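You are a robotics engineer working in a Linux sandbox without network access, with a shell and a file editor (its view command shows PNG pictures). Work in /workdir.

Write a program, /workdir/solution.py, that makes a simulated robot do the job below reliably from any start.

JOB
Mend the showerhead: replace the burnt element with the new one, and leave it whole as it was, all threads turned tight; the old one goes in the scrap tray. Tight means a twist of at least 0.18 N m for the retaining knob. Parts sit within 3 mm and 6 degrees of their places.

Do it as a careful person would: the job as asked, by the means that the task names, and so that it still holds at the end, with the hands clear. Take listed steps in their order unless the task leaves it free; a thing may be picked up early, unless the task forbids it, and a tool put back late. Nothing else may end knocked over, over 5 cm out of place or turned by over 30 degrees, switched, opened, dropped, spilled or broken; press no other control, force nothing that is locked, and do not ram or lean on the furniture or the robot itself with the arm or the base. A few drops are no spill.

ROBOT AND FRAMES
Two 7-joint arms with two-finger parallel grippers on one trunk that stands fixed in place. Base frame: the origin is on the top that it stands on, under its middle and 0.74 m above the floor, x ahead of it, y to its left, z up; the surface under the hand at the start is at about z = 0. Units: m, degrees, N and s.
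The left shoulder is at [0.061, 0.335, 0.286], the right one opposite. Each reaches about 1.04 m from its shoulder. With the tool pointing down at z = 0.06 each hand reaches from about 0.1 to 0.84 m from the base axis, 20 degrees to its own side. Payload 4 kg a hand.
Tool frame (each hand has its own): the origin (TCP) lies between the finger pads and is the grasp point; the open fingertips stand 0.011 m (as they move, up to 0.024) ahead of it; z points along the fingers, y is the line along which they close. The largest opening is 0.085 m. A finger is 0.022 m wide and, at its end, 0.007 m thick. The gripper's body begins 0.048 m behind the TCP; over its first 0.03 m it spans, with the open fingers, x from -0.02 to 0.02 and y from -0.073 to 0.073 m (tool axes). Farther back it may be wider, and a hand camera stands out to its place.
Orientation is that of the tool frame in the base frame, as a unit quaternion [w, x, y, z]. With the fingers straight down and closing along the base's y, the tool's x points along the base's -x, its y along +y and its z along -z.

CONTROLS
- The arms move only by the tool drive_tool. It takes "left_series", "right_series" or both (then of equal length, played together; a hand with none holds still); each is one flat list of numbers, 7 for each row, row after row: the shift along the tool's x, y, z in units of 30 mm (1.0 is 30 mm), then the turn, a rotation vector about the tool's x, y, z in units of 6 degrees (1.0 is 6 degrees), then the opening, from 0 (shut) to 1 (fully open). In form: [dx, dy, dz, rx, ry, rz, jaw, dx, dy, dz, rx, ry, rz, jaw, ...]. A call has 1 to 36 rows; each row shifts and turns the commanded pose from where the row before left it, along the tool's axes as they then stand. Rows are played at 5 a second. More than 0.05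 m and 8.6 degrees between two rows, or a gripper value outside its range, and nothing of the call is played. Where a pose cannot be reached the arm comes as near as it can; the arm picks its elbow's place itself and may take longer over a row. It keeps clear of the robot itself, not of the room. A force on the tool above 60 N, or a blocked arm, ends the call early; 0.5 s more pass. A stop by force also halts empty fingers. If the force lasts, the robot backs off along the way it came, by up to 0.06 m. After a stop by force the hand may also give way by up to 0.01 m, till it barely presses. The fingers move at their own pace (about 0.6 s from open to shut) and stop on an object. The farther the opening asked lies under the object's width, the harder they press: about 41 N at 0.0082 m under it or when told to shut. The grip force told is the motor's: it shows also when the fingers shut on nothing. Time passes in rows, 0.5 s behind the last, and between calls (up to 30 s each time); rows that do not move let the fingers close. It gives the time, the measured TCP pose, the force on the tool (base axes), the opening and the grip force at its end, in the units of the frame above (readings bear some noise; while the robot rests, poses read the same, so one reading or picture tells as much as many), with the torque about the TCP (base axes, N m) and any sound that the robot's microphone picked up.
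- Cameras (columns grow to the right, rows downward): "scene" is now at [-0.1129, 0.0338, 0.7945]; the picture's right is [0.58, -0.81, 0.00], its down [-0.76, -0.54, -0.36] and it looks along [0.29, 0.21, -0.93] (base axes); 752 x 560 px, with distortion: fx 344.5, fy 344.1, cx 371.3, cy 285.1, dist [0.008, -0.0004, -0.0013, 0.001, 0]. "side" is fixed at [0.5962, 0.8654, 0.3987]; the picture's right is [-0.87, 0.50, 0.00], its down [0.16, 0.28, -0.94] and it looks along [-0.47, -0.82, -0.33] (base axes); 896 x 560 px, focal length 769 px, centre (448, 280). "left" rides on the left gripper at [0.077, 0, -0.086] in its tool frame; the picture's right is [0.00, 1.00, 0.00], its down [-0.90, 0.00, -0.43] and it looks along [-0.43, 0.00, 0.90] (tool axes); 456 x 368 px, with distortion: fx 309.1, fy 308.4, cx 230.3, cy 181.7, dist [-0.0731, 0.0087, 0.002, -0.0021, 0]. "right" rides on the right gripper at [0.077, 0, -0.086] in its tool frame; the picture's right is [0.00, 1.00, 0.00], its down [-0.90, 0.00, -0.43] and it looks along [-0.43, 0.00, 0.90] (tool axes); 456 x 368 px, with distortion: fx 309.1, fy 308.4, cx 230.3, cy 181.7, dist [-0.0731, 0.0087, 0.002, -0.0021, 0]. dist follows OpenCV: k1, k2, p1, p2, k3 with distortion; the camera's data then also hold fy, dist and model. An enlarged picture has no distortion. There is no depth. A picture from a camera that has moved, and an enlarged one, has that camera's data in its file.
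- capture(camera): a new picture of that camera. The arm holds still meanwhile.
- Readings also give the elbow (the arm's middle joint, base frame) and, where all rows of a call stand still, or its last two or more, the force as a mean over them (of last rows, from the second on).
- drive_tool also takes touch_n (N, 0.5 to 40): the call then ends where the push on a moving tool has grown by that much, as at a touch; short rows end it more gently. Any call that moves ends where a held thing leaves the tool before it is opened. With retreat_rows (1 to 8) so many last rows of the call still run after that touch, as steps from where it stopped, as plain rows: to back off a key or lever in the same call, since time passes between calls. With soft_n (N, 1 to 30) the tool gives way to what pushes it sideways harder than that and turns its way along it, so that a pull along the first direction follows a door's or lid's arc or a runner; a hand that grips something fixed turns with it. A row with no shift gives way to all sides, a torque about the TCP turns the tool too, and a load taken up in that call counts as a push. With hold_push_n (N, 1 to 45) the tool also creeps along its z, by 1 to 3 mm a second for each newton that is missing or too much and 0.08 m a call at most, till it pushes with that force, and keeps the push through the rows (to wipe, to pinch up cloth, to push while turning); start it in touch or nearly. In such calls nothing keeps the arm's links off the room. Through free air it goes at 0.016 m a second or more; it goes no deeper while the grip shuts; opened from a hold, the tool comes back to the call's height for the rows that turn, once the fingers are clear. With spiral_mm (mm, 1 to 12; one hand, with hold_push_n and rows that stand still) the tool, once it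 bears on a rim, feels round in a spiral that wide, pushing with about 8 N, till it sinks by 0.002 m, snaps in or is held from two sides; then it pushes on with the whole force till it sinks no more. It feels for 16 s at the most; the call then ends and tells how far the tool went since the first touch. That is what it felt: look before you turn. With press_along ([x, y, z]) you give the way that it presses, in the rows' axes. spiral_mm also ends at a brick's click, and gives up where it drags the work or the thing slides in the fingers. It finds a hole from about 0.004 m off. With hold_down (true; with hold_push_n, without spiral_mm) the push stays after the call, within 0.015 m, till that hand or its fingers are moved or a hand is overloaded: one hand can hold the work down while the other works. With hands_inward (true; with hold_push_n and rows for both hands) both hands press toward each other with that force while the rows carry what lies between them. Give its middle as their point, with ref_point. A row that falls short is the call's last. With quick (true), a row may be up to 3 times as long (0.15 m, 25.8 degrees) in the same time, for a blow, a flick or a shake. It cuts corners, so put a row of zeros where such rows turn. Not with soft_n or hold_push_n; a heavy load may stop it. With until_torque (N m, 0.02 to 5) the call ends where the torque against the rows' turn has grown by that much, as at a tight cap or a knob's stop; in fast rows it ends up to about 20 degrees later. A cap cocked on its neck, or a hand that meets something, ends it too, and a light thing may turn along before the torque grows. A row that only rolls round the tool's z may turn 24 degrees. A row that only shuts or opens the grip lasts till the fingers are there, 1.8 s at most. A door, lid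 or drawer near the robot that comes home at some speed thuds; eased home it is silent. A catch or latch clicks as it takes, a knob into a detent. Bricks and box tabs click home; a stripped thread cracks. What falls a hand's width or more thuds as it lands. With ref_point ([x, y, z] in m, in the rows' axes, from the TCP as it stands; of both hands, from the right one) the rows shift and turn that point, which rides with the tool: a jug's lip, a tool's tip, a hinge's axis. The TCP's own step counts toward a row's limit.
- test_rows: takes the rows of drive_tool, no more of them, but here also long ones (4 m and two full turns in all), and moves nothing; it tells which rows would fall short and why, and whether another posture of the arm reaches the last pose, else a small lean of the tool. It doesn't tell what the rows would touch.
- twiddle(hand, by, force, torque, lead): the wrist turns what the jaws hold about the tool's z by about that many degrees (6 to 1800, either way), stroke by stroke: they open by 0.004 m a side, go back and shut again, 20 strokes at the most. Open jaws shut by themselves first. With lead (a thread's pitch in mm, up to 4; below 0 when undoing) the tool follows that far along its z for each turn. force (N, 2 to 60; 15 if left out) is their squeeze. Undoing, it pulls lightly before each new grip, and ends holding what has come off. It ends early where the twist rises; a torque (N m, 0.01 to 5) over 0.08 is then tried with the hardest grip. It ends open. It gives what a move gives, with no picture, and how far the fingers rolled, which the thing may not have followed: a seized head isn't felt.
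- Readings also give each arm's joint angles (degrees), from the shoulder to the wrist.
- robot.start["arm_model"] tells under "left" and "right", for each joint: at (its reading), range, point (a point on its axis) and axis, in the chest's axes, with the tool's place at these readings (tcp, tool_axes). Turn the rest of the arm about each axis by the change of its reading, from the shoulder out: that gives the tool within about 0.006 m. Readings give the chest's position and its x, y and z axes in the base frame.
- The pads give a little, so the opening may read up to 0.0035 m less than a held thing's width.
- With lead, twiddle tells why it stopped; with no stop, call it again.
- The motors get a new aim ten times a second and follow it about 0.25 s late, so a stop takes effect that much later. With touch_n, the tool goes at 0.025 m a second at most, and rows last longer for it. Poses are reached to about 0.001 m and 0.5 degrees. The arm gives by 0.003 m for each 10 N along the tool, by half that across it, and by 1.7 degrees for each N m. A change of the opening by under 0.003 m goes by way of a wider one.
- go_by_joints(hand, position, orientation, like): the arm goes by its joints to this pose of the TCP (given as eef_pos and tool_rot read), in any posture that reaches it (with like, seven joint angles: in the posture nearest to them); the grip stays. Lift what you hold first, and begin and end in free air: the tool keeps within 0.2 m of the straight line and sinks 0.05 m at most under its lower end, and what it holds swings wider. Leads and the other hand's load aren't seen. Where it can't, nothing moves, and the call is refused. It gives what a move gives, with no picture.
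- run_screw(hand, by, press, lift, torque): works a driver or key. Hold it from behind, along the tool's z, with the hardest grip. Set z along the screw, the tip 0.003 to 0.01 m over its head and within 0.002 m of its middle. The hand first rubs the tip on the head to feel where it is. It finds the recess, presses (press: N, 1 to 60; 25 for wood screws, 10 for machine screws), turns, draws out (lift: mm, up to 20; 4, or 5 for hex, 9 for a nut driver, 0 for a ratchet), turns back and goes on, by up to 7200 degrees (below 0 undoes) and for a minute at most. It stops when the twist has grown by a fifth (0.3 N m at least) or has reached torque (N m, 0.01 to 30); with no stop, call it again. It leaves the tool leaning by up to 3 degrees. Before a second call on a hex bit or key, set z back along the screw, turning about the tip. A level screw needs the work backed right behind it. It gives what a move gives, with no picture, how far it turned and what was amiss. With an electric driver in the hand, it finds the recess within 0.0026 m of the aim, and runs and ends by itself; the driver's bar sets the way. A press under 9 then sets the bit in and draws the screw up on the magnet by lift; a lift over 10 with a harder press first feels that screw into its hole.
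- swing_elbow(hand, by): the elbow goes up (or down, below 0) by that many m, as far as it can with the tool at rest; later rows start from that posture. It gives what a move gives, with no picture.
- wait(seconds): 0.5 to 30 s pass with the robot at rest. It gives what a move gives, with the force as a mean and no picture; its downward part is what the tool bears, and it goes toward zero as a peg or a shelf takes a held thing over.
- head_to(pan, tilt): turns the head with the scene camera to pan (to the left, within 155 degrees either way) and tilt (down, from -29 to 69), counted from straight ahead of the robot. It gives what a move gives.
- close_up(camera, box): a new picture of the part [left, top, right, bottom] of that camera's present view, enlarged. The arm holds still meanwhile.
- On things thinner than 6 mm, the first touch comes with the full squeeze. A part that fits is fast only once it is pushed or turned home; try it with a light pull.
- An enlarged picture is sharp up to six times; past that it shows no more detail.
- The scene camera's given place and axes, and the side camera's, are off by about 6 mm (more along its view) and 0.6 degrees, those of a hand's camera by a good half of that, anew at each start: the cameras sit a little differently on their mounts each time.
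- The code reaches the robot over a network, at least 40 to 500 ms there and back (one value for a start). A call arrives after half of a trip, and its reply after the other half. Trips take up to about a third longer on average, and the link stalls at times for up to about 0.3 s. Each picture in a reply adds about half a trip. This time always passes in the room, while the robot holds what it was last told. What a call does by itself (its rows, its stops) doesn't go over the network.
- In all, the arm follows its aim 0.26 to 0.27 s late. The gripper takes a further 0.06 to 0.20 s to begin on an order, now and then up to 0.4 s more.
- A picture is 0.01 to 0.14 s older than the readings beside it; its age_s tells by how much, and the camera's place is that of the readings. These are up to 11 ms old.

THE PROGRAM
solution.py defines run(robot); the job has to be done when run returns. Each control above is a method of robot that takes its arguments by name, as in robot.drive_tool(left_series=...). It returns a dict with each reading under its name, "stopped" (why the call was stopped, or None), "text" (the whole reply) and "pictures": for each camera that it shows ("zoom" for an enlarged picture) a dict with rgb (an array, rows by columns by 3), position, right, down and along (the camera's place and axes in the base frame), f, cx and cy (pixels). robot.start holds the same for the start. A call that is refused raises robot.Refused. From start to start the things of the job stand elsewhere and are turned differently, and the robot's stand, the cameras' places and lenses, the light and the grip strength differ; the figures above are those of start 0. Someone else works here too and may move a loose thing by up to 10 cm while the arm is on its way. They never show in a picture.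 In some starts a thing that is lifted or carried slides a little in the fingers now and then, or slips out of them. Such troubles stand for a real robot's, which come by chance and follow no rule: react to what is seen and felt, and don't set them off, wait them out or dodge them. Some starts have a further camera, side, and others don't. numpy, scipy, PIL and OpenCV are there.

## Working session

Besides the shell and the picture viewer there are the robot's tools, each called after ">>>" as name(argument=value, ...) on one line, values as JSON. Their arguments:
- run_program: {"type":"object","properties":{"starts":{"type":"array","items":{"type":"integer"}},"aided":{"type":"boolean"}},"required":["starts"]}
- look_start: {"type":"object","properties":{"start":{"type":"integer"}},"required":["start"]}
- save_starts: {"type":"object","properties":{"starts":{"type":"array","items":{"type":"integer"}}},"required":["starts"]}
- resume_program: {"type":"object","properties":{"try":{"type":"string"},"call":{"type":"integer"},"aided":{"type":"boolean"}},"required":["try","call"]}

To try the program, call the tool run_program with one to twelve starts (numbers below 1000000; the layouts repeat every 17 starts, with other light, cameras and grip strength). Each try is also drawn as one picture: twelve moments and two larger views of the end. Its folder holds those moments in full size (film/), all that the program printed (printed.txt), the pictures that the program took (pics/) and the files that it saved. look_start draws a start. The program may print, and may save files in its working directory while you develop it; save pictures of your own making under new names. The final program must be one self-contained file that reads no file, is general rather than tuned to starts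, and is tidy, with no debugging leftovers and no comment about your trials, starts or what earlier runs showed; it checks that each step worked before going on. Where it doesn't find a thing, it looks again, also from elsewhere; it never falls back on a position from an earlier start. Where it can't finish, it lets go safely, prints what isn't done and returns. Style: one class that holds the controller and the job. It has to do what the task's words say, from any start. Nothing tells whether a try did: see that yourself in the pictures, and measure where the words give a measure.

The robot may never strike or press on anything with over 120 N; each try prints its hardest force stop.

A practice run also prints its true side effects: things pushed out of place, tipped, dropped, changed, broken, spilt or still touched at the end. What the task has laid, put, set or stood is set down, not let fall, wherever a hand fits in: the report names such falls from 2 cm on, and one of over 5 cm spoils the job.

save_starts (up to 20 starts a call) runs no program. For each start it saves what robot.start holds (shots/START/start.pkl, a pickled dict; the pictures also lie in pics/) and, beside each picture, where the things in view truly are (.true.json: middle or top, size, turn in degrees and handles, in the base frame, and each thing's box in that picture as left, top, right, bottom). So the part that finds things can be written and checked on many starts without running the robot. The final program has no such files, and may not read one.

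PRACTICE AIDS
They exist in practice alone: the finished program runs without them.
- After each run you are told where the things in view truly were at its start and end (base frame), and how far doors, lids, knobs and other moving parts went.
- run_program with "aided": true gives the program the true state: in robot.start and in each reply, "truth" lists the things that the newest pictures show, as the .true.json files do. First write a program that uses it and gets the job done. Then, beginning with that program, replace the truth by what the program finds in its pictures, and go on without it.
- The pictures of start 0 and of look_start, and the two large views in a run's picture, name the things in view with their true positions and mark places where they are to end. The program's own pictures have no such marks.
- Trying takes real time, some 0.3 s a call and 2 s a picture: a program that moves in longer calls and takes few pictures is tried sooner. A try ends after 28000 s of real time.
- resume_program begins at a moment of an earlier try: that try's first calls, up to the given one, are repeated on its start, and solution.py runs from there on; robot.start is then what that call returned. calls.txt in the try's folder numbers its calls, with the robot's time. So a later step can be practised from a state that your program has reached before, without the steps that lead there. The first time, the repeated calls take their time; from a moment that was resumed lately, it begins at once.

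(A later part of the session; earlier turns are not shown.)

```bash
cd /workdir && cat src/g_handle.py src/h_job.py
```

```text
    # ---------------------------------------------------------- handling the parts

    def grip_height(self, name, tilt):
        """The TCP's height over a part's foot; a leaning hand reaches deeper."""
        return PARTS[name].grip - 0.00023 * abs(tilt)

    def open_for(self, name):
        return (PARTS[name].width + FINGER_ROOM) / FULL_OPENING

    def holds(self, hand, name):
        return abs(self.state[hand + "_width"] - PARTS[name].width) < 0.0045

    def grasp(self, hand, name, foot):
        """Come down on a part, as the hand is now turned, and shut the fingers on it."""
        yaw, tilt = self.aim[hand][3:]
        pose = np.r_[foot + self.grip_height(name, tilt) * UP, yaw, tilt]
        self.jaw[hand] = self.open_for(name)
        self.drive(hand, [self.aim[hand]] + self.line(self.aim[hand], self.raised(pose, pose[2] + 0.028), step=0.03))
        if self.move(hand, pose, step=0.005, touch_n=6.0) and self.aim[hand][2] > pose[2] + 0.002:
            raise RuntimeError(f"the fingers met something on the way down to the {name}")
        self.set_jaw(hand, 0.0)
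        if not self.holds(hand, name):
            self.set_jaw(hand, PARTS[name].width + FINGER_ROOM)
            raise RuntimeError(f"the fingers missed the {name}")
        tcp, tool = self.measured(hand)
        self.held[hand] = SimpleNamespace(name=name, foot=tool.T @ (foot - tcp) * [1.0, 0.0, 1.0],
                                          axis=self.tool_axes(pose).T @ UP)

    def let_go(self, hand):
        """Open the fingers, and tell where the part's foot stands."""
        foot = self.held_pose(hand)[0]
        name, self.held[hand] = self.held[hand].name, None
        self.set_jaw(hand, PARTS[name].width + FINGER_ROOM)
        return foot

    def upright_tilt(self, hand):
        """The hand's tilt at which what it holds stands upright."""
        axis = self.held[hand].axis
        return np.degrees(np.arctan2(axis[0], -axis[2]))

    def carrying_pose(self, hand, foot, yaw, lean=0.0):
        """The pose in which the held part has its foot at this place."""
        pose = np.array([0.0, 0.0, 0.0, yaw, self.upright_tilt(hand) + lean])
        pose[:3] = foot - self.tool_axes(pose) @ self.held[hand].foot
        return pose

    def lower(self, hand, pose, slowly_from):
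        """Lower the held part to the pose, slowly from this far above. Tell how much higher it came to rest."""
        self.move(hand, self.raised(pose, pose[2] + slowly_from), step=0.025)
        self.move(hand, self.raised(pose, pose[2] - 0.006), step=0.004, touch_n=4.0)
        return self.measured(hand)[0][2] - pose[2]

    def lift(self, hand, foot_height):
        rise = foot_height - self.held_pose(hand)[0][2]
        self.move_to_height(hand, self.aim[hand][2] + max(rise, 0.0), step=0.008)

    def reach_for(self, hand, name, tilts):
        """The cost and the pose for grasping a loose part; else None."""
        foot = self.loose[name]
        like = self.parked_yaw.get((hand, name))
        choices = [choice for tilt in tilts
                   for choice in self.pose_choices(hand, foot, foot[2] + self.grip_height(name, tilt), like, [tilt])]
        return (self.best_pose(hand, choices, self.room([name]))
                or self.best_pose(hand, [(cost + 2.0, pose) for cost, pose in choices], self.room([name, "clutter"])))

    def pick_up(self, hand, name, pose):
        """Look at a loose part and take it. Tell False if it turned out to be elsewhere."""
        self.go_to_rest(OTHER[hand])
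        self.travel(hand, self.raised(pose, HOVER_HEIGHT), pose)
        foot, part = self.loose[name], PARTS[name]
        for _ in range(2):
            view = self.close_up(hand, foot + part.height * UP, part.radius + 0.03)
            found = self.confirm(view, name, foot, 0.016, [-0.001, 0.001] if hand in self.mount else None)
            if not found:
                self.loose[name] = self.search_for(hand, name, lambda view: self.find_loose(view, name)).foot
                return False
            if hand in self.mount:
                break
            self.calibrate(hand, name, np.r_[found.foot[:2], foot[2]])
        foot = np.r_[found.foot[:2], np.clip(found.foot[2], 0.0, TRAY_FLOOR)]
        self.grasp(hand, name, foot)
        del self.loose[name]
        self.lift(hand, foot[2] + 0.03)
        return True

    def fetch(self, hand, name):
        """Take a loose part with the hand upright. One that can't be had so is first put on a free place."""
        for _ in range(5):
            if self.held[OTHER[hand]]:
                self.park(OTHER[hand], taker=hand)
            if self.held[hand] and (self.held[hand].name != name or abs(self.upright_tilt(hand)) > MOST_TILT):
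                self.park(hand, taker=hand)
            if self.held[hand]:
                return
            upright = self.reach_for(hand, name, [0.0])
            options = [(upright[0] - 1.5, hand, upright[1])] if upright else []
            if not upright or upright[0] > 1.5:
                for helper, extra in ((hand, 0.0), (OTHER[hand], 1.0)):
                    found = self.reach_for(helper, name, GRASP_TILTS)
                    options += [(found[0] + extra, helper, found[1])] if found else []
            if not options:
                raise RuntimeError(f"neither hand can get at the {name}")
            _, helper, pose = min(options, key=lambda option: option[0])
            self.pick_up(helper, name, pose)
        raise RuntimeError(f"the {name} could not be picked up")

    def free_place(self, hand, taker):
        """The pose for setting the held part on the bare table, clear of the holder's way and where taker gets at it."""
        name, points, room = self.held[hand].name, self.map_points(), self.room()
        part, tilt = PARTS[name], self.upright_tilt(hand)
        spare = self.depth(self.open_at[0] & (self.heights() == 0.0)) - part.radius
        from_rod, from_way = self.showerhead_distance(HOLDER_WAY)
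        cost = 3.0 * from_rod + 50.0 * (np.maximum(0.028 - spare, 0.0) + np.maximum(0.075 + part.radius - from_way, 0.0))
        cost += 10.0 * spare
        cost[(spare < 0.01) | (from_way < 0.035 + part.radius) | (points[..., 0] < 0.02 + part.radius)] = np.inf
        if "new element" in self.loose:
            cost[np.linalg.norm(points - self.loose["new element"][:2], axis=-1) < 0.06 + part.radius] = np.inf
        best = (np.inf, None)
        while cost.min() < best[0]:
            cell = np.unravel_index(cost.argmin(), MAP_SHAPE)
            place, place_cost = points[cell], cost[cell]
            cost[np.linalg.norm(points - place, axis=-1) < 0.025] = np.inf
            found = self.best_pose(hand, self.pose_choices(hand, place, self.grip_height(name, tilt), None, [tilt]), room)
            taken = found and (found if (taker, tilt) == (hand, 0.0) else self.best_pose(
                taker, self.pose_choices(taker, place, part.grip), room))
            if taken and place_cost + taken[0] + found[0] - abs(tilt) / 15.0 < best[0]:
                best = (place_cost + taken[0] + found[0] - abs(tilt) / 15.0, found[1])
        if best[1] is None:
            raise RuntimeError(f"there is no free place for the {name}")
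        return best[1]

    def park(self, hand, taker):
        """Set the held part down on a free place."""
        name = self.held[hand].name
        for _ in range(4):
            pose = self.free_place(hand, taker)
            place = np.r_[pose[:2], 0.0]
            self.go_to_rest(OTHER[hand])
            self.travel(hand, self.raised(pose, self.hover_height(hand)), pose)
            if not self.is_bare(hand, place, PARTS[name].radius + 0.005):
                continue
            self.fit_held(hand)
            if self.lower(hand, self.carrying_pose(hand, place, pose[3]), 0.022) < 0.005:
                self.loose[name] = self.let_go(hand) * [1.0, 1.0, 0.0]
                self.parked_yaw[hand, name] = pose[3]
                return
            self.open_at[0] &= np.linalg.norm(self.map_points() - place[:2], axis=-1) > PARTS[name].radius
        raise RuntimeError(f"the {name} could not be set down")

    def reach_tray(self, hand):
        """The cost and the pose for standing the burnt element in the scrap tray; else None."""
        depth = self.depth(self.tray)
        height = TRAY_FLOOR + PARTS["burnt element"].grip
        cells = [cell for cell in map(tuple, np.argwhere(depth > min(0.04, depth.max() - 0.008))) if not np.any(np.mod(cell, 2))]
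        choices = [(cost + 30.0 * (depth.max() - depth[cell]), pose) for cell in cells[::len(cells) // 12 + 1]
                   for cost, pose in self.pose_choices(hand, self.map_points()[cell], height, None, TRAY_TILTS)[::2]]
        return self.best_pose(hand, choices, self.room(["burnt element"]))

    # ----------------------------------------------------------- holding the pipe

    def hold_pipe(self):
        """Take the pipe with the other hand while the worker waits over the rod."""
        hand, holder = self.worker, OTHER[self.worker]
        self.view_pipe()
        plan = self.plan_hold(hand, self.joints(hand), self.aim[hand])
        if plan is None:
            self.worker = None
            raise RuntimeError("the hands have no room to work at the showerhead together")
        self.move(hand, np.r_[self.rod, HOVER_HEIGHT, plan.wait_yaw, 0.0])
        self.jaw[holder] = PIPE_OPENING / FULL_OPENING
        planned, grip = self.rod, self.pipe_pose(plan.lean)
        plan.retreat = self.pipe_pose(plan.lean, PIPE_APPROACH)
        if not self.travel_by_joints(holder, plan.retreat, grip, [plan.elbow_out]):
            raise RuntimeError(f"the {holder} hand has no free way to the pipe")
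        self.hold = plan
        if not self.measure_rod() or np.linalg.norm(self.rod - planned) > 0.004:
            raise RuntimeError("the showerhead has been moved")
        self.move(holder, self.pipe_pose(plan.lean, 0.04))
        if self.move(holder, grip, step=0.006, touch_n=6.0):
            raise RuntimeError("the fingers met something on the way to the pipe")
        if abs(self.set_jaw(holder, 0.0) - PIPE_WIDTH) > 0.004:
            raise RuntimeError("the fingers missed the pipe")
        view = self.measure_rod()
        if not view:
            raise RuntimeError("the showerhead could not be measured")
        return view

    def release_pipe(self):
        """Raise the worker to where it waits, and take the holder away."""
        hand, holder = OTHER[self.hold.holder], self.hold.holder
        waiting = np.r_[self.aim[hand][:3], self.hold.wait_yaw, self.aim[hand][4]]
        self.move(hand, waiting)
        self.move_to_height(hand, max(waiting[2], self.hover_height(hand)), step=0.03)
        self.set_jaw(holder, PIPE_OPENING)
        self.move(holder, self.hold.retreat, step=0.03)
        self.hold = None
        self.go_to_rest(holder)

    # ------------------------------------------------------------------ the knob

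    def grasp_knob(self, view):
        """Take the knob where the picture shows it on its thread. Give its place."""
        foot = self.foot_on_rod(view, "knob")
        if foot is None:
            raise RuntimeError("the knob is not on the rod")
        foot[2] = np.clip(foot[2], PARTS["knob"].seat, THREAD_START)
        self.grasp(self.worker, "knob", foot)
        self.held[self.worker].foot = PARTS["knob"].grip * UP
        return foot

    def turn_knob(self, foot, yaw, step=ROLL_STEP, **options):
        """Turn the held knob along its thread. Give its new place, and whether the torque ended the turn."""
        hand = self.worker
        start = self.aim[hand][3]
        yaws = np.linspace(start, yaw, 1 + int(np.ceil(abs(yaw - start) / step - 1e-6)))
        follow = self.carrying_pose(hand, foot + PITCH * (yaw - start) / 360.0 * UP, yaw)
        stopped = self.drive(hand, [*(self.carrying_pose(hand, foot, turned) for turned in yaws), follow], **options)
        return foot + PITCH * (self.aim[hand][3] - start) / 360.0 * UP, stopped

    def regrip_knob(self, foot, yaw):
        """Open the fingers, roll the hand to this yaw and take the knob again, in its middle."""
        hand, grip = self.worker, PARTS["knob"].grip
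        start = np.r_[foot + grip * UP, self.aim[hand][3], 0.0]
        roll = [self.aim[hand], *self.line(self.aim[hand], start), start,
                *self.line(start, np.r_[start[:3], yaw, 0.0], turn=ROLL_STEP)]
        self.held[hand] = None
        self.drive(hand, roll + roll[-1:] * 2, [self.open_for("knob")] * len(roll) + [0.0] * 2)
        if not self.holds(hand, "knob"):
            raise RuntimeError("the fingers missed the knob")
        self.held[hand] = SimpleNamespace(name="knob", foot=grip * UP, axis=-UP)

    def knob_is_on_thread(self):
        """Try the held knob with a light pull."""
        hand = self.worker
        rest = self.aim[hand]
        for rise in (0.002, 0.004):
            self.drive(hand, [self.raised(rest, rest[2] + rise)] * 3)
            pull = -self.mean_force(hand)[2]
            if pull > 3.0:
                break
        self.drive(hand, [rest])
        return pull > 3.0

    def twist(self):
        """The torque with which the knob resists being tightened."""
        readings = [self.state[self.worker + "_ft_torque"][2]]
        if readings[0] > 0.6 * TIGHT_TORQUE:
            readings += [self.call("wait", seconds=0.5)[self.worker + "_ft_torque"][2] for _ in range(2)]
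        return np.median(readings)

    def tighten_knob(self, foot):
        """Go on in small turns. Give the knob's place, and whether it has become tight."""
        hand, (low, high) = self.worker, self.hold.stroke
        for turns in range(16):
            if self.aim[hand][3] < low + 3.0:
                self.regrip_knob(foot, min(low + 60.0, high))
            foot, _ = self.turn_knob(foot, self.aim[hand][3] - 3.0)
            twist = self.twist()
            if twist >= TIGHT_TORQUE:
                return foot, True
            if turns >= 3 and twist < 0.05 and foot[2] > PARTS["knob"].seat + 0.002:
                break
        return foot, False

    def start_thread(self):
        """Set the held knob on the rod and turn it till the thread takes. Give its place."""
        hand, (low, high) = self.worker, self.hold.stroke
        self.fit_held(hand)
        foot = np.r_[self.rod, THREAD_START]
        self.move(hand, self.carrying_pose(hand, foot + 0.014 * UP, self.hold.wait_yaw), step=0.025)
        for _ in range(3):
            self.move(hand, self.carrying_pose(hand, foot + 0.014 * UP, high))
            height = self.lower(hand, self.carrying_pose(hand, foot, high), 0.014)
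            if abs(height) < 0.004:
                pressed, _ = self.turn_knob(foot + (height - 0.001) * UP, low, step=8.0)
                self.move_to_height(hand, self.aim[hand][2] + 0.001)
                if self.knob_is_on_thread():
                    return foot + (pressed - foot - (height - 0.001) * UP)
            self.lift(hand, THREAD_START + 0.014)
        raise RuntimeError("the knob did not take on the thread")

    # ------------------------------------------------------------------- the job

    def choose_worker(self):
        """The worker is the hand that leaves the other the most room and best reaches the element and the tray."""
        merits = {}
        for hand in HANDS:
            hover = self.over_rod(hand)
            joints = None if hover is None else self.posture(hand, hover)
            plan = None if joints is None else self.plan_hold(hand, joints, hover)
            if plan:
                errands = [self.reach_tray(hand)] + [self.reach_for(hand, name, [0.0]) for name in self.loose]
                merits[hand] = plan.score - sum(0.1 * found[0] if found else 0.6 for found in errands)
        if not merits:
            raise RuntimeError("the hands have no room to work at the showerhead together")
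        self.worker, self.rod_yaw = max(merits, key=merits.get), None

    def unscrew_knob(self):
        hand = self.worker
        if "knob" in self.stack:
            foot = self.grasp_knob(self.hold_pipe())
            low, high = self.hold.stroke
            while True:
                foot, _ = self.turn_knob(foot, high)
                if foot[2] > PARTS["knob"].seat + 0.005 and not self.knob_is_on_thread():
                    break
                if foot[2] > ROD_TOP + 0.002:
                    raise RuntimeError("the knob does not come off")
                self.regrip_knob(foot, low)
            if self.move_to_height(hand, self.aim[hand][2] + 0.016, step=0.003, touch_n=5.0):
                raise RuntimeError("the knob is still on its thread")
            self.stack.remove("knob")
            self.release_pipe()
        if self.held[hand]:
            self.park(hand, taker=hand)

    def take_off(self, name):
        hand = self.worker
        if name in self.stack:
            self.view_showerhead()
            self.grasp(hand, name, self.seat(name))
            self.lift(hand, ROD_TOP + 0.008)
            self.stack.remove(name)
        if self.held[hand]:
            self.park(hand, taker=hand)

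    def pull_element(self):
        hand, name = self.worker, "burnt element"
        if name in self.stack:
            self.hold_pipe()
            self.grasp(hand, name, self.seat(name))
            self.move_to_height(hand, self.aim[hand][2] + 0.012, step=0.002)
            self.lift(hand, ROD_TOP + 0.008)
            self.stack.remove(name)
            self.release_pipe()

    def scrap_element(self):
        name = "burnt element"
        for _ in range(4):
            for hand in (self.worker, OTHER[self.worker]):
                found = self.reach_tray(hand)
                if found:
                    break
            else:
                raise RuntimeError("neither hand can get at the scrap tray")
            self.fetch(hand, name)
            pose = found[1]
            self.travel(hand, self.raised(pose, self.hover_height(hand)), pose)
            tray = self.find_scrap_tray(self.capture(hand))
            if tray is None or self.depth(tray)[self.map_cells(pose)] < 0.03:
                self.tray = self.search_for(hand, "scrap tray", self.find_scrap_tray)
                self.in_tray |= self.tray
                self.update_ground()
                continue
            foot = np.r_[pose[:2], TRAY_FLOOR + PARTS[name].radius * np.sin(np.radians(abs(pose[4])))]
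            if abs(self.lower(hand, self.carrying_pose(hand, foot, pose[3], pose[4]), 0.03)) < 0.005:
                self.loose[name] = np.r_[self.let_go(hand)[:2], TRAY_FLOOR]
                self.move_to_height(hand, HOVER_HEIGHT, step=0.03, still=1)
                if not self.shows_scrap(self.capture(hand)):
                    raise RuntimeError("the burnt element is not to be seen in the scrap tray")
                return
        raise RuntimeError("the burnt element could not be set down in the scrap tray")

    def put_on(self, name):
        hand = self.worker
        if name not in self.stack:
            self.fetch(hand, name)
            for _ in range(3):
                self.view_showerhead()
                self.fit_held(hand)
                pose = self.carrying_pose(hand, self.seat(name), self.rod_yaw)
                height = self.lower(hand, pose, ROD_TOP + 0.018 - PARTS[name].seat)
                if name == "new element" and height < 0.008:
                    self.move(hand, self.raised(pose, pose[2] - 0.008), step=0.002, touch_n=20.0)
                    height = self.measured(hand)[0][2] - pose[2]
                if height < 0.003:
                    break
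                self.lift(hand, ROD_TOP + 0.018)
            else:
                raise RuntimeError(f"the {name} did not go onto the rod")
            self.let_go(hand)
            self.stack.append(name)
        self.check_seat(name)

    def check_seat(self, name):
        self.view_showerhead()
        view = self.close_up(self.worker, self.seat(name) + PARTS[name].height * UP, PARTS[name].radius + 0.015)
        foot = self.foot_on_rod(view, name)
        if foot is None or np.linalg.norm(foot - self.seat(name)) > 0.003:
            raise RuntimeError(f"the {name} does not sit in its place")

    def screw_knob(self):
        hand = self.worker
        if "knob" not in self.stack:
            self.fetch(hand, "knob")
        view = self.hold_pipe()
        if "knob" in self.stack:
            foot = self.grasp_knob(view)
        else:
            foot = self.start_thread()
            self.stack.append("knob")
        low, high = self.hold.stroke
        turned, tight = 0.0, False
        while not tight:
            if turned > MOST_TURNS * 360.0:
                raise RuntimeError("the knob does not become tight")
            foot[2] = max(foot[2], PARTS["knob"].seat)
            self.regrip_knob(foot, high)
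            foot, stopped = self.turn_knob(foot, low, until_torque=0.12)
            turned += max(high - self.aim[hand][3], 30.0)
            if stopped:
                foot, tight = self.tighten_knob(foot)
        self.let_go(hand)
        self.release_pipe()
        self.check_seat("knob")

    def recover(self):
        """Get the hands into free air. What is on the rod stays there."""
        for hand in HANDS:
            held = self.held[hand]
            if held and (held.name in self.stack or not self.holds(hand, held.name)):
                foot = self.let_go(hand)
                if held.name not in self.stack:
                    self.loose[held.name] = foot * [1.0, 1.0, 0.0]
        if self.hold:
            hand = OTHER[self.hold.holder]
            if not self.held[hand]:
                self.set_jaw(hand, PARTS["knob"].width + FINGER_ROOM)
            self.move_to_height(hand, max(self.aim[hand][2], ROD_TOP + 0.012 + PARTS["knob"].grip), step=0.008)
            self.release_pipe()
        for hand in HANDS:
            self.move_to_height(hand, max(self.aim[hand][2], self.hover_height(hand)), step=0.01)

    def withdraw(self):
        """Set down what is still held, and take both hands away."""
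        for hand in HANDS:
            if self.held[hand]:
                self.park(hand, taker=hand)
        for hand in HANDS:
            self.go_to_rest(hand)

    def steps(self):
        covers = ("rose", "strainer", "chamber")
        return [("find the showerhead, the new element and the scrap tray", self.survey),
                ("unscrew the knob", self.unscrew_knob),
                *((f"take off the {name}", partial(self.take_off, name)) for name in covers),
                ("pull out the burnt element", self.pull_element),
                ("put the burnt element in the scrap tray", self.scrap_element),
                *((f"put on the {name}", partial(self.put_on, name)) for name in ("new element", *covers[::-1])),
                ("screw the knob tight", self.screw_knob)]

    def attempt(self, action):
        """Do something; if it goes wrong, say why and tell False."""
        try:
            action()
            return True
        except (RuntimeError, self.robot.Refused) as trouble:
            print(f"Trouble: {trouble}.")
            return False

    def do_step(self, action):
        for _ in range(TRIES):
            ready = self.worker or self.tray is None or self.attempt(self.choose_worker)
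            if ready and self.attempt(action):
                return True
            self.attempt(self.recover)
        return False

    def mend(self):
        steps = self.steps()
        while steps and self.do_step(steps[0][1]):
            steps.pop(0)
        self.attempt(self.withdraw)
        print("Not done: " + "; ".join(words for words, _ in steps) + "." if steps else "The showerhead is mended.")


def run(robot):
    Mender(robot).mend()
```

```bash
cd /workdir && cat d1.py sim.py t22.py /tmp/y.py dev_vis.py mock.py; cat e14.py
```

```text
# ---------------------------------------------------------------- dev harness
import pickle, re, time, traceback, zlib, base64
np.set_printoptions(precision=1, suppress=True, linewidth=200, legacy='1.25')
TN = {"knob": "retaining knob", "rose": "spray rose", "strainer": "strainer disc", "chamber": "heating chamber",
      "body": "shower body"}
RESUME = None
STOP = None


class Dev(Mender):
    n = 0
    step = 0
    quiet = False
    truth = {}

    def note(s, *a):
        with open('log.txt', 'a') as f:
            print(f"{s.n:3d} {s.state['time']:6.1f}", *a, file=f)

    def call(s, control, **k):
        s.n += 1
        try:
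            r = super().call(control, **k)
        except s.robot.Refused as e:
            s.note('REFUSED', control, str(e)[:200]); raise
        if r.get('pictures'):
            s.truth = {t['name']: t for t in r.get('truth') or []}
        h = re.findall(r'heard[^\n]*', r['text'])
        if h: s.note('HEARD', h)
        if r['stopped'] and 'asked' not in r['stopped'] or 'out of reach' in r['text']: s.note('STOP', r['text'][:600])
        for hand in HANDS:
            if s.held[hand] and not s.holds(hand, s.held[hand].name): s.note('LOST', hand, s.held[hand].name, r[hand + '_width'], r['text'][:300])
        return r

    def true(s, name):
        t = s.truth.get(TN.get(name, name))
        if t is None: return None
        xy = np.array(t['centre'][:2]) + (.036 * s.heading(t['yaw']) if name == 'body' else 0)
        return np.r_[xy, t.get('foot_top_z', [np.nan])[0]]

    def fit_standing(s, *a, **k):
        s.last = super().fit_standing(*a, **k); return s.last

    def find(s, *a):
        s.quiet = True; r = super().find(*a); s.quiet = False
        if r: s.note(' find', a[1], r.foot * 1000, round(r.score, 2), r.points)
        return r

    def foot_on_rod(s, view, name):
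        r = super().foot_on_rod(view, name); t = s.true(name)
        s.note(' onrod' if r is not None else ' NOTONROD', name, '' if r is None else (r - s.seat(name)) * 1000, '' if t is None or r is None else f'err {(r - t) * 1000}')
        return r

    def confirm(s, view, name, foot, reach, rises=None):
        r = super().confirm(view, name, foot, reach, rises)
        if not s.quiet:
            t = s.true(name); f = s.last
            s.note(' see' if r else ' NOSEE', name, f.foot * 1000, 'moved', (f.foot - foot) * 1000, round(f.score, 2), f.points,
                   '' if t is None else f'err {(f.foot - t) * 1000}')
        return r

    def fit_mount(s, hand, *a):
        s.quiet = True; r = super().fit_mount(hand, *a); s.quiet = False
        s.note(' mount', hand, len(a[0]), r if r is None else r * 1000); return r

    def fit_held(s, hand):
        r = super().fit_held(hand); h = s.held[hand]; t = s.true(h.name)
        s.note(' held' if r else ' NOHELD', h.name, h.foot * 1000, round(s.upright_tilt(hand), 1),
               '' if t is None else f'err {(s.held_pose(hand)[0] - t) * 1000}')
        return r

    def grasp(s, hand, name, foot):
        super().grasp(hand, name, foot); s.note(' grasp', hand, name, s.aim[hand][3:], s.held[hand].foot * 1000, s.state[hand + '_width'], s.state[hand + '_force'])

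    def lower(s, hand, pose, f):
        r = super().lower(hand, pose, f); s.note(' lower', pose[:3] * 1000, pose[3:], round(r * 1000, 1), s.state[hand + '_force']); return r

    def let_go(s, hand):
        n = s.held[hand].name; r = super().let_go(hand); s.note(' letgo', n, r * 1000); return r

    def twist(s):
        r = super().twist(); s.note(' twist', round(s.aim[s.worker][3], 1), r); return r

    def knob_is_on_thread(s):
        r = super().knob_is_on_thread(); s.note(' onthread', r, round(s.aim[s.worker][2] * 1000, 1)); return r

    def turn_knob(s, foot, yaw, step=ROLL_STEP, **o):
        y = s.aim[s.worker][3]; r = super().turn_knob(foot, yaw, step, **o); w = s.worker
        if abs(yaw - y) > 4: s.note(' turn', round(y), round(s.aim[w][3]), round(r[0][2] * 1000, 1), r[1], s.state[w + '_force'], s.state[w + '_ft_torque'], s.state[w + '_width'])
        return r

    def plan_hold(s, *a):
        r = super().plan_hold(*a); s.note(' plan', a[0], r and (round(r.score, 2), r.elbow_out, r.lean, round(r.wait_yaw), np.round(r.stroke))); return r

    def is_bare(s, *a):
        r = super().is_bare(*a)
        if not r: s.note(' NOTBARE', a[1] * 1000)
        return r

    def attempt(s, action):
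        try:
            action(); return True
        except (RuntimeError, s.robot.Refused) as e:
            print(f"{s.n} Trouble: {e}."); s.note('TROUBLE', e); return False

    def mend(s):
        steps = s.steps()
        while s.step < len(steps) and s.step != STOP:
            d = {k: v for k, v in s.__dict__.items() if k not in ('robot', 'last')}
            d['state'] = {k: v for k, v in s.state.items() if k not in ('pictures', 'truth')}
            open(f'state_{s.step}_{s.n}.pkl', 'wb').write(zlib.compress(pickle.dumps(d)))
            s.note('STEP', s.step, steps[s.step][0], s.worker)
            if not s.do_step(steps[s.step][1]): break
            s.step += 1
        if s.step != STOP: s.attempt(s.withdraw)
        s.note('END', s.step); print('END', s.step, 'of', len(steps))


def run(robot):
    if RESUME:
        s = Dev.__new__(Dev); s.__dict__.update(pickle.loads(zlib.decompress(base64.b64decode(RESUME)))); s.robot = robot; s.state.update(robot.start)
    else:
        s = Dev(robot)
    try:
        s.mend()
    except Exception:
        s.note('CRASH', traceback.format_exc()); print('CRASH', traceback.format_exc()[-300:])
# dev: whole flow on a kinematic world with stubbed vision
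from dev_vis import *
from dev_truth import truth,paint
from mock import Mock
import sys,time
PARTS=G['PARTS']; UP=G['UP']
class World(Mock):
    def setup(s,rod,pipe,el):
        s.rod=rod; s.pipe=pipe; s.part={n:np.r_[rod,p.seat] for n,p in PARTS.items()}; s.part['new element']=np.array(el); s.hold={'left':None,'right':None}; s.turns=0; s.on=True; s.yaw={}
    def row(s,h,row,kw):
        m=s.m; o=G['OTHER'][h]; g=m.robot_gap(m.balls(h,s.q[h]),m.balls(o,s.q[o]))
        if g<s.gap[0]: s.gap=(round(g,4),h,round(s.t))
        p,R=s.cmd[h]; yaw=np.degrees(np.arctan2(R[1,1],R[0,1])); d=(yaw-s.yaw.get(h,yaw)+180)%360-180; s.yaw[h]=yaw; s.F[h]=np.zeros(3); s.T[h]=np.zeros(3)
        H=s.hold[h]
        if row[6]>0: s.w[h]=row[6]*.085; s.hold[h]=None; return
        if H is None:
            s.w[h]=0
            for n,f in s.part.items():
                if np.linalg.norm(p-f-PARTS[n].grip*UP)<.011 and PARTS[n].width>s.w[h]: s.hold[h]=(n,R.T@(f-p)); s.w[h]=PARTS[n].width
            if abs(np.linalg.norm(p[:2]-s.rod)-.085)<.005 and p[2]<.035: s.w[h]=.0246
            return
        n,o=H; f=p+R@o; over=np.linalg.norm(f[:2]-s.rod)<.003; stop=None
        if n=='knob' and over and (s.on or f[2]<.1242):
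            if s.on or d<0:
                s.turns+=d/360; s.on=s.turns<6.1
            else: s.turns=6.11
            z=.116+.00125*max(s.turns,0) if s.on else .1237
            if s.on and f[2]>z+.001: s.F[h][2]=-7
            if s.turns<0:
                s.T[h][2]=-s.turns*360*.02
                if 'until_torque' in kw: stop='torque, as asked'
            if 'touch_n' in kw and (not s.on or f[2]>z+.002): stop='touch, as asked'; s.cmd[h]=(p+(z-f[2])*UP,R)
            f[2]=z
        else:
            z=PARTS[n].seat if over and n!='knob' else .004+.016*np.hypot(R[2,0],R[2,1]) if n=='burnt element' else 0
            if f[2]<z-.0005 and 'touch_n' in kw: stop='touch, as asked'; s.cmd[h]=(p+(z-f[2])*UP,R); f[2]=z
        s.part[n]=f; return stop
    def wait(s,seconds): s.t+=seconds+.3; return s.reply()
class Stub(G['Mender']):
    def make_view(s,hand,picture): return NS(hand=hand)
    def learn_table_colour(s,*a): pass
    def add_to_map(s,v): pass
    def find_showerhead(s,v): return (1,s.robot.rod,s.robot.pipe)
    def find_loose(s,v,n): return NS(foot=s.robot.part[n].copy(),score=1,points=50)
    def find_scrap_tray(s,v): return s.TR
    def survey(s):
        super().survey(); s.__dict__.update(s.MAP)
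    def foot_on_rod(s,v,n): return s.robot.part[n].copy()
    def confirm(s,v,n,foot,reach,rises=None):
        f=np.r_[s.robot.rod,0] if n=='body' else s.robot.part[n]
        return NS(foot=f.copy(),score=.9,points=80) if np.linalg.norm((f-foot)[:2])<reach else None
    def fit_pipe(s,v,rod): return s.robot.pipe,.5
    def fit_held(s,h): return True
    def is_bare(s,*a): return True
    def shows_scrap(s,v): return True
    def fit_mount(s,h,views,n,foot): s.log.append(f'cal{h[0]}{len(views)}'); return np.zeros(6)
    def go_by_joints(s,*a): s.J+=1; return super().go_by_joints(*a)
    def do_step(s,a):
        t=s.robot.t; s.J=0; r=super().do_step(a); s.log.append(f'{s.robot.t-t:.0f}'+'j'*s.J); return r
def one(n,show=False):
    w=World(n); m=Stub(w); m.log=[]; w.m=m; w.gap=(1,)
    if os.path.exists(f'v/map{n}.pkl'): M=pickle.load(open(f'v/map{n}.pkl','rb'))
    else:
        T=truth(n); k=mender(); paint(k,T,G); P=k.map_points(); t=T['scrap tray']; o=P-t['centre'][:2]
        tr=(abs(o@k.heading(t['yaw']))<t['size'][0]/2)&(abs(o@k.heading(t['yaw']+90))<t['size'][1]/2)
        op=np.zeros_like(k.open_at); op[:]=(k.ground==0)&(P[...,0]>0)&(abs(P[...,1])<.45)&(k.showerhead_distance()[0]>.08)
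        for a in k.arms.values(): op&=np.linalg.norm(P-a.base,axis=-1)>.07
        M=dict(rod=k.rod,pipe=k.pipe,loose=k.loose,tray=tr,ground=k.ground,open_at=op)
    m.MAP=M; m.TR=M['tray']; w.setup(M['rod'].copy(),M['pipe'],M['loose']['new element'].copy())
    places={}; park=m.park
    def p(h,taker):
        nm=m.held[h].name; park(h,taker); places[nm+str(len(places))]=(m.loose[nm].copy(),nm)
    m.park=p
    t0=time.time(); print(n,end=' '); m.mend(); print('   ',m.worker,round(w.t),'s',w.calls,'calls',round(time.time()-t0),'cpu',w.gap,*m.log)
    H=m.ground; im=cv2.applyColorMap(np.uint8(np.sqrt(H/.27)*255),cv2.COLORMAP_TURBO); im[m.open_at[0]&(H==0)]=(255,255,255); im=cv2.resize(im,None,fx=2,fy=2)
    px=lambda q:tuple(int(x) for x in ((q[:2]-G['MAP_CORNER'])/.0025)[::-1])
    cv2.circle(im,px(m.rod),22,(0,0,255),2); cv2.line(im,px(m.rod),px(m.rod+.28*m.heading(m.pipe)),(0,0,255),2)
    for f,nm in places.values(): cv2.circle(im,px(f),int(PARTS[nm].radius/.0025),(255,0,0),-1)
    return np.ascontiguousarray(im[::-1,::-1])
if __name__=='__main__':
    from sheet import sheet
    ns=[int(a) for a in sys.argv[1:]] or list(range(17))
    sheet([one(n) for n in ns],'v/a.png',4,480,labels=ns)
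# replay the survey of a run from its pictures
from dev_vis import *
import sys
def survey(run,n):
    m=mender(pickle.load(open(f'shots/{n%17}/start.pkl','rb'))); P=pics(run); fs=[f for c,f in P.items() if c<=23 and 'zoom' not in f]
    views=[getview(m,f,.085) for f in fs]
    for h in ('left','right'): m.learn_table_colour(h,[v for v in views if v.hand==h])
    heads=list(filter(None,map(m.find_showerhead,views))); _,m.rod,m.pipe=max(heads,key=lambda h:h[0])
    m.loose['new element']=max(filter(None,(m.find_loose(v,'new element') for v in views)),key=m.merit).foot
    m.tray=max([c for c in map(m.find_scrap_tray,views) if c is not None],key=np.sum)
    for v in views: m.add_to_map(v)
    print([(round(a,2),b,round(c)) for a,b,c in heads]); return m,views
def show(m):
    H=m.heights(); im=cv2.applyColorMap(np.uint8(np.sqrt(H/.27)*255),cv2.COLORMAP_TURBO); im[m.open_at[0]&(H==0)]=(255,255,255); im=cv2.resize(im,None,fx=3,fy=3,interpolation=0)
    return np.ascontiguousarray(im[::-1,::-1])
if __name__=='__main__':
    n=int(sys.argv[2]); m,views=survey(f'{sys.argv[1]}_start{n}',n)
    pickle.dump({k:getattr(m,k) for k in('rod','pipe','loose','tray','ground','open_at','in_tray','covered')},open(f'v/map{n}.pkl','wb'))
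    from sheet import sheet
    sheet([show(m)]+[v.rgb[:,:,::-1].astype(np.uint8) for v in views],'v/a.png',3,560)
import sys; sys.path.insert(0,'/workdir')
from dev_vis import *
m=mender(pickle.load(open('shots/12/start.pkl','rb')))
for f in ('v/map29.pkl','v/map12.pkl'):
    m.__dict__.update(pickle.load(open(f,'rb'))); print(m.rod,m.pipe)
    for h in('left','right'):
        hv=m.over_rod(h); j=m.posture(h,hv); o=G['OTHER'][h]; room=m.room(['showerhead'])
        sw=m.roll_sweep(h,j,hv,room,m.balls(o,m.posture(o,m.rest_pose(o)))); print(h,hv,len(sw),sw and (sw[0][0],sw[-1][0]),m.plan_hold(h,j,hv))
        for e in (0,.1,.17,.22,.26):
          for lean in (36,30,25):
            near=m.pipe_pose(lean,.13); high=m.raised(near,.2335); en=m.posture(o,high,e); inw=None if en is None else m.trace(o,en,m.line(high,near)+m.line(near,m.pipe_pose(lean)))
            print('   ',e,lean,None if en is None else np.degrees(en).round(), inw is not None,end=';')
          print()
import pickle,json,numpy as np,cv2,glob,os
from types import SimpleNamespace as NS
from scipy.spatial.transform import Rotation as Rot
np.set_printoptions(precision=4,suppress=True,linewidth=170,legacy='1.25')
def source(): return ''.join(open(f).read() for f in sorted(glob.glob('/workdir/src/*.py')))
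G={}; exec(compile(source(),'src','exec'),G)
ST=pickle.load(open('/workdir/shots/3/start.pkl','rb'))
def mender(st=ST): return G['Mender'](NS(start=st))
def tool_from(p):
    A=np.c_[p['right'],p['down'],p['along']]; c,s=np.cos(np.radians(25.6)),np.sin(np.radians(25.6))
    L=np.array([[0,1,0],[-c,0,-s],[-s,0,c]]).T
    R=A@L.T; return np.array(p['position'])-R@[.077,0,-.086],R
def getview(m,f,width=.06,hand=None):
    p=json.load(open(f.replace('.png','.json'))); p['rgb']=cv2.imread(f)[:,:,::-1]
    hand=hand or('left' if 'left' in os.path.basename(f) else 'right')
    t,R=tool_from(p); q=Rot.from_matrix(R).as_quat()
    m.state[hand+'_eef_pos']=t; m.state[hand+'_tool_rot']=[q[3],*q[:3]]; m.state[hand+'_width']=width
    return m.make_view(hand,p)
def draw(m,v,items,scale=1):
    im=np.ascontiguousarray(v.rgb[:,:,::-1]).astype(np.uint8); im=cv2.resize(im,None,fx=scale,fy=scale,interpolation=cv2.INTER_CUBIC)
    for name,foot,axis,hid in items:
        pts,w=m.outline(v,name,foot,axis,hid)
        if len(pts)==0: continue
        s=m.edge_support(v,pts,w)
        for p,k in zip(m.project(v,pts),s): cv2.circle(im,tuple(int(x) for x in ((p+.5)*scale-.5)*8),9,(0,255,0) if k>.4 else (0,0,255),-1,cv2.LINE_AA,3)
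    return im
def pics(run):
    calls=[int(l.split()[0]) for l in open(f'/workdir/runs/{run}/calls.txt') if 'close_up' in l or 'capture' in l]
    fs=[f for f in sorted(glob.glob(f'/workdir/runs/{run}/pics/*.png')) if not os.path.basename(f).startswith('000')]
    return dict(zip(calls,fs[len(fs)-len(calls):]))
def restore(run,step):
    import zlib
    m=mender(); m.__dict__.update(pickle.loads(zlib.decompress(open(glob.glob(f'/workdir/runs/{run}/state_{step}_*.pkl')[0],'rb').read()))); return m
# dev: kinematic stand-in for the robot (no pictures, no contact)
import numpy as np,pickle
from kin import Arm
from scipy.spatial.transform import Rotation as Rot
class Refused(Exception): pass
class Mock:
    Refused=Refused
    def __init__(s,n):
        s.start=pickle.load(open(f'/workdir/shots/{n}/start.pkl','rb')); st=s.start; s.t=0; s.calls=0
        s.arm={h:Arm(st['arm_model'][h],st['chest position']) for h in('left','right')}
        s.q={h:np.radians(st[h+'_joint angles']) for h in s.arm}; s.cmd={h:s.arm[h].fk(s.q[h])[:2] for h in s.arm}; s.w={h:.085 for h in s.arm}
        s.cam={h:(s.cmd[h][1].T@(np.array(st['pictures'][h]['position'])-s.cmd[h][0]),s.cmd[h][1].T@np.c_[st['pictures'][h]['right'],st['pictures'][h]['down'],st['pictures'][h]['along']]) for h in s.arm}
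        s.F={h:np.zeros(3) for h in s.arm}; s.T={h:np.zeros(3) for h in s.arm}
    def reply(s,stopped=None,text=''):
        s.calls+=1; r=dict(stopped=stopped,text=text,time=s.t,pictures={})
        for h in s.arm:
            p,R=s.arm[h].fk(s.q[h])[:2]; q=Rot.from_matrix(R).as_quat()
            r.update({h+'_eef_pos':p.round(4).tolist(),h+'_tool_rot':[q[3],*q[:3]],h+'_width':s.w[h],h+'_joint angles':np.degrees(s.q[h]).tolist(),h+'_force':s.F[h].tolist(),h+'_ft_torque':s.T[h].tolist(),h+'_gripper_force':0})
        return r
    def row(s,h,row,kw): s.w[h]=row[6]*.085
    def drive_tool(s,left_series=None,right_series=None,**kw):
        for h,ser in(('left',left_series),('right',right_series)):
            if ser is None: continue
            rows=np.array(ser).reshape(-1,7); assert 1<=len(rows)<=36,len(rows)
            for r in rows:
                d,a=np.linalg.norm(r[:3])*.03,np.linalg.norm(r[3:6])*6
                assert d<=.05 and 0<=r[6]<=1,r
                assert a<=8.6 or (a<=24 and d<6e-5 and np.hypot(r[3],r[4])<1e-3),r
            s.t+=.6
            for k,r in enumerate(rows):
                p,R=s.cmd[h]; s.cmd[h]=(p+R@r[:3]*.03,R@Rot.from_rotvec(np.radians(r[3:6]*6)).as_matrix())
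                s.t+=max(.2,np.linalg.norm(r[:3])*.03/.025 if 'touch_n' in kw else 0)
                stop=s.row(h,r,kw)
                s.q[h]=s.arm[h].step(s.q[h],*s.cmd[h])
                lo,hi=s.arm[h].rng.T; assert np.all((s.q[h]>lo)&(s.q[h]<hi)),(h,np.degrees(s.q[h]))
                if stop: return s.reply(stop)
        return s.reply()
    def test_rows(s,**kw): return s.reply(text='every row is in reach')
    def go_by_joints(s,hand,position,orientation,like):
        R=Rot.from_quat([*orientation[1:],orientation[0]]).as_matrix(); q=s.arm[hand].step(np.radians(like),np.array(position),R)
        assert abs(q-np.radians(like)).max()<.02
        s.t+=.6+np.degrees(abs(q-s.q[hand]).max())/20; s.q[hand]=q; s.cmd[hand]=(np.array(position),R); return s.reply()
    def pic(s,h):
        p,R=s.cmd[h]; d=dict(s.start['pictures'][h]); A=R@s.cam[h][1]; d.update(position=p+R@s.cam[h][0],right=A[:,0],down=A[:,1],along=A[:,2]); s.t+=.15; return d
    def capture(s,camera): r=s.reply(); r['pictures']={camera:s.pic(camera)}; return r
    def close_up(s,camera,box):
        assert 0<=box[0]<box[2]<=456 and 0<=box[1]<box[3]<=368,box
        r=s.reply(); r['pictures']={'zoom':s.pic(camera)}; return r

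np.set_printoptions(precision=2)
class Exp(Dev):
    def kyaw(s, tag, *more):
        h = s.worker; s.close_up(h, s.seat('knob') + .01 * UP, .04); t = s.truth.get('retaining knob'); b = s.truth.get('shower body') or s.truth.get('spray rose')
        y = t['yaw'] if t else np.nan
        if not hasattr(s, 'y0'): s.y0 = y
        s.note('K', tag, 'past initial', -s.wrap(y - s.y0), 'body', b and b['yaw'], 'hand', round(s.aim[h][3], 1), s.state[h + '_ft_torque'], *more)

    def ladder(s, foot, taus, step):
        h = s.worker; low, high = s.hold.stroke
        for tau in taus:
            s.regrip_knob(foot, min(low + 96, high)); y = s.aim[h][3]
            _, st = s.turn_knob(foot, y - min(35 * step - step, y - low), step=step, until_torque=tau)
            s.kyaw(f'step {step} tau {tau} stop {st} rolled {y - s.aim[h][3]:.0f}')
            if not st and tau > .45: return

    def loosen(s, foot):
        h = s.worker; low, high = s.hold.stroke
        s.regrip_knob(foot, low); s.turn_knob(foot, low + 72); s.kyaw('loosened')

    def torque_test(s):
        h = s.worker; foot = s.grasp_knob(s.hold_pipe()); low, high = s.hold.stroke; s.kyaw('initial')
        s.loosen(foot); s.ladder(foot, (.12, .12, .2, .2, .25, .25, .3, .3, .4), 2.5)
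        s.loosen(foot); s.ladder(foot, (.3, .3, .3), 6.0)
        s.loosen(foot); s.ladder(foot, (.3, .3), 12.0)
        if high - low >= 200:
            for tau in (.25, .35):
                s.loosen(foot); s.regrip_knob(foot, (low + high) / 2); s.held[h] = None
                r = s.call('twiddle', hand=h, by=120, force=40, torque=tau, lead=1.25)
                s.adopt_reading(h, s.aim[h][3]); s.jaw[h] = s.open_for('knob')
                s.kyaw(f'twiddle {tau}', [l for l in r['text'].split('\n') if not l.startswith(('left', 'right', 'chest', 'head'))])
        s.ladder(foot, (.4, .5, .6, .7, .8, 1.0, 1.2, 1.5), 2.5)

    def peck(s, place, yaw, force=8.0):
        h = s.worker
        s.move(h, s.carrying_pose(h, np.r_[place, .1315], yaw), step=.004)
        s.move(h, s.carrying_pose(h, np.r_[place, .118], yaw), step=.002, touch_n=force)
        s.drive(h, [s.aim[h]] * 2)
        f = s.held_pose(h)[0]
        s.note('P', (place - s.rod) * 1000, 'at', (f - np.r_[s.rod, 0]) * 1000, 'F', s.mean_force(h), 'T', s.state[h + '_ft_torque'])
        return f

    def back(s):
        h = s.worker
        return s.move_to_height(h, s.aim[h][2] + .1315 - s.held_pose(h)[0][2], step=.004, touch_n=12)

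    def undo(s, yaw):
        h = s.worker; f = s.held_pose(h)[0]
        s.turn_knob(f, yaw, step=8.)
        for _ in range(3):
            if not s.knob_is_on_thread(): return s.back()
            y = s.aim[h][3]; s.turn_knob(s.held_pose(h)[0], y + 16, step=8.)
        raise RuntimeError('stuck on thread')

    def peck_test(s):
        h = s.worker
        s.release_pipe = lambda: None; s.park = lambda *a, **k: None
        s.unscrew_knob(); low, high = s.hold.stroke
        yaw = s.hold.wait_yaw
        s.move(h, np.r_[s.aim[h][:3], yaw, 0.]); s.move(h, np.r_[s.rod, s.hover_height(h), yaw, 0.], step=.008, still=1)
        s.measure_rod(); s.close_up(h, np.r_[s.rod, .125], .025); s.note('TIP', s.rod * 1000, s.held[h].foot * 1000)
        s.fit_held(h); s.held[h].axis = -UP
        res = []
        for a in (0, -1, 1, -2, 2):
            for b in (0, -1, 1, -2, 2):
                if abs(a) + abs(b) > 3: continue
                p = s.rod + .001 * np.array([a, b]); f = s.peck(p, yaw); res.append((f[2], p))
                if s.back(): s.note('STUCK')
        good = [p for z, p in res if z < .1255]
        mid = np.mean(good, 0) if good else s.rod; s.note('MID', (mid - s.rod) * 1000, len(good))
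        y = float(np.clip(yaw, low + 100, high - 40)) if high - low > 140 else high - 30
        s.move(h, s.carrying_pose(h, np.r_[mid, .1315], y))
        s.peck(mid, y, 4.)
        for k in range(8):
            s.turn_knob(s.held_pose(h)[0] - .001 * UP, s.aim[h][3] - 8, step=8.); s.move_to_height(h, s.aim[h][2] + .001)
            if s.knob_is_on_thread(): break
            s.move(h, s.carrying_pose(h, np.r_[mid, .118], s.aim[h][3]), step=.002, touch_n=4.)
        s.note('ENGAGED after', y - s.aim[h][3]); s.undo(y)
        for off in ([.002, 0], [0, -.0028]):
            s.move(h, s.carrying_pose(h, np.r_[mid, .1315], y)); f = s.peck(mid + off, y)
            s.turn_knob(np.r_[mid + off, f[2] - .003], y - 48, step=8.)
            s.note('PRESSED TURN', off, (s.held_pose(h)[0] - np.r_[mid, 0]) * 1000, s.state[h + '_force'])
            s.move(h, s.carrying_pose(h, np.r_[mid + off, s.held_pose(h)[0][2]], s.aim[h][3])); s.undo(y)
        s.move(h, s.carrying_pose(h, np.r_[mid, .1315], y)); s.peck(mid + [-.003, 0], y, 3.)
        r = s.call('drive_tool', **{h + '_series': [0, 0, 0, 0, 0, 0, 0] * 3}, hold_push_n=8, spiral_mm=4)
        s.note('SPIRAL', (s.held_pose(h)[0] - np.r_[mid, 0]) * 1000, s.state[h + '_force'], [l for l in r['text'].split('\n') if not l.startswith(('left', 'right', 'chest', 'head'))])


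def run(robot):
    s = Exp(robot)
    try:
        s.survey(); s.choose_worker()
        (s.torque_test if int(abs(robot.start['left_eef_pos'][0]) * 1e4 + abs(robot.start['right_eef_pos'][1]) * 1e4) % 2 else s.peck_test)()
        print('done')
    except Exception:
        s.note('CRASH', traceback.format_exc()); print('CRASH', traceback.format_exc()[-200:])
```

```bash
cd /workdir; python t22.py 018 29
```

```text
[(0.97, array([ 0.1859, -0.089 ]), 5), (1.2, array([ 0.177 , -0.0868]), 4)]
```

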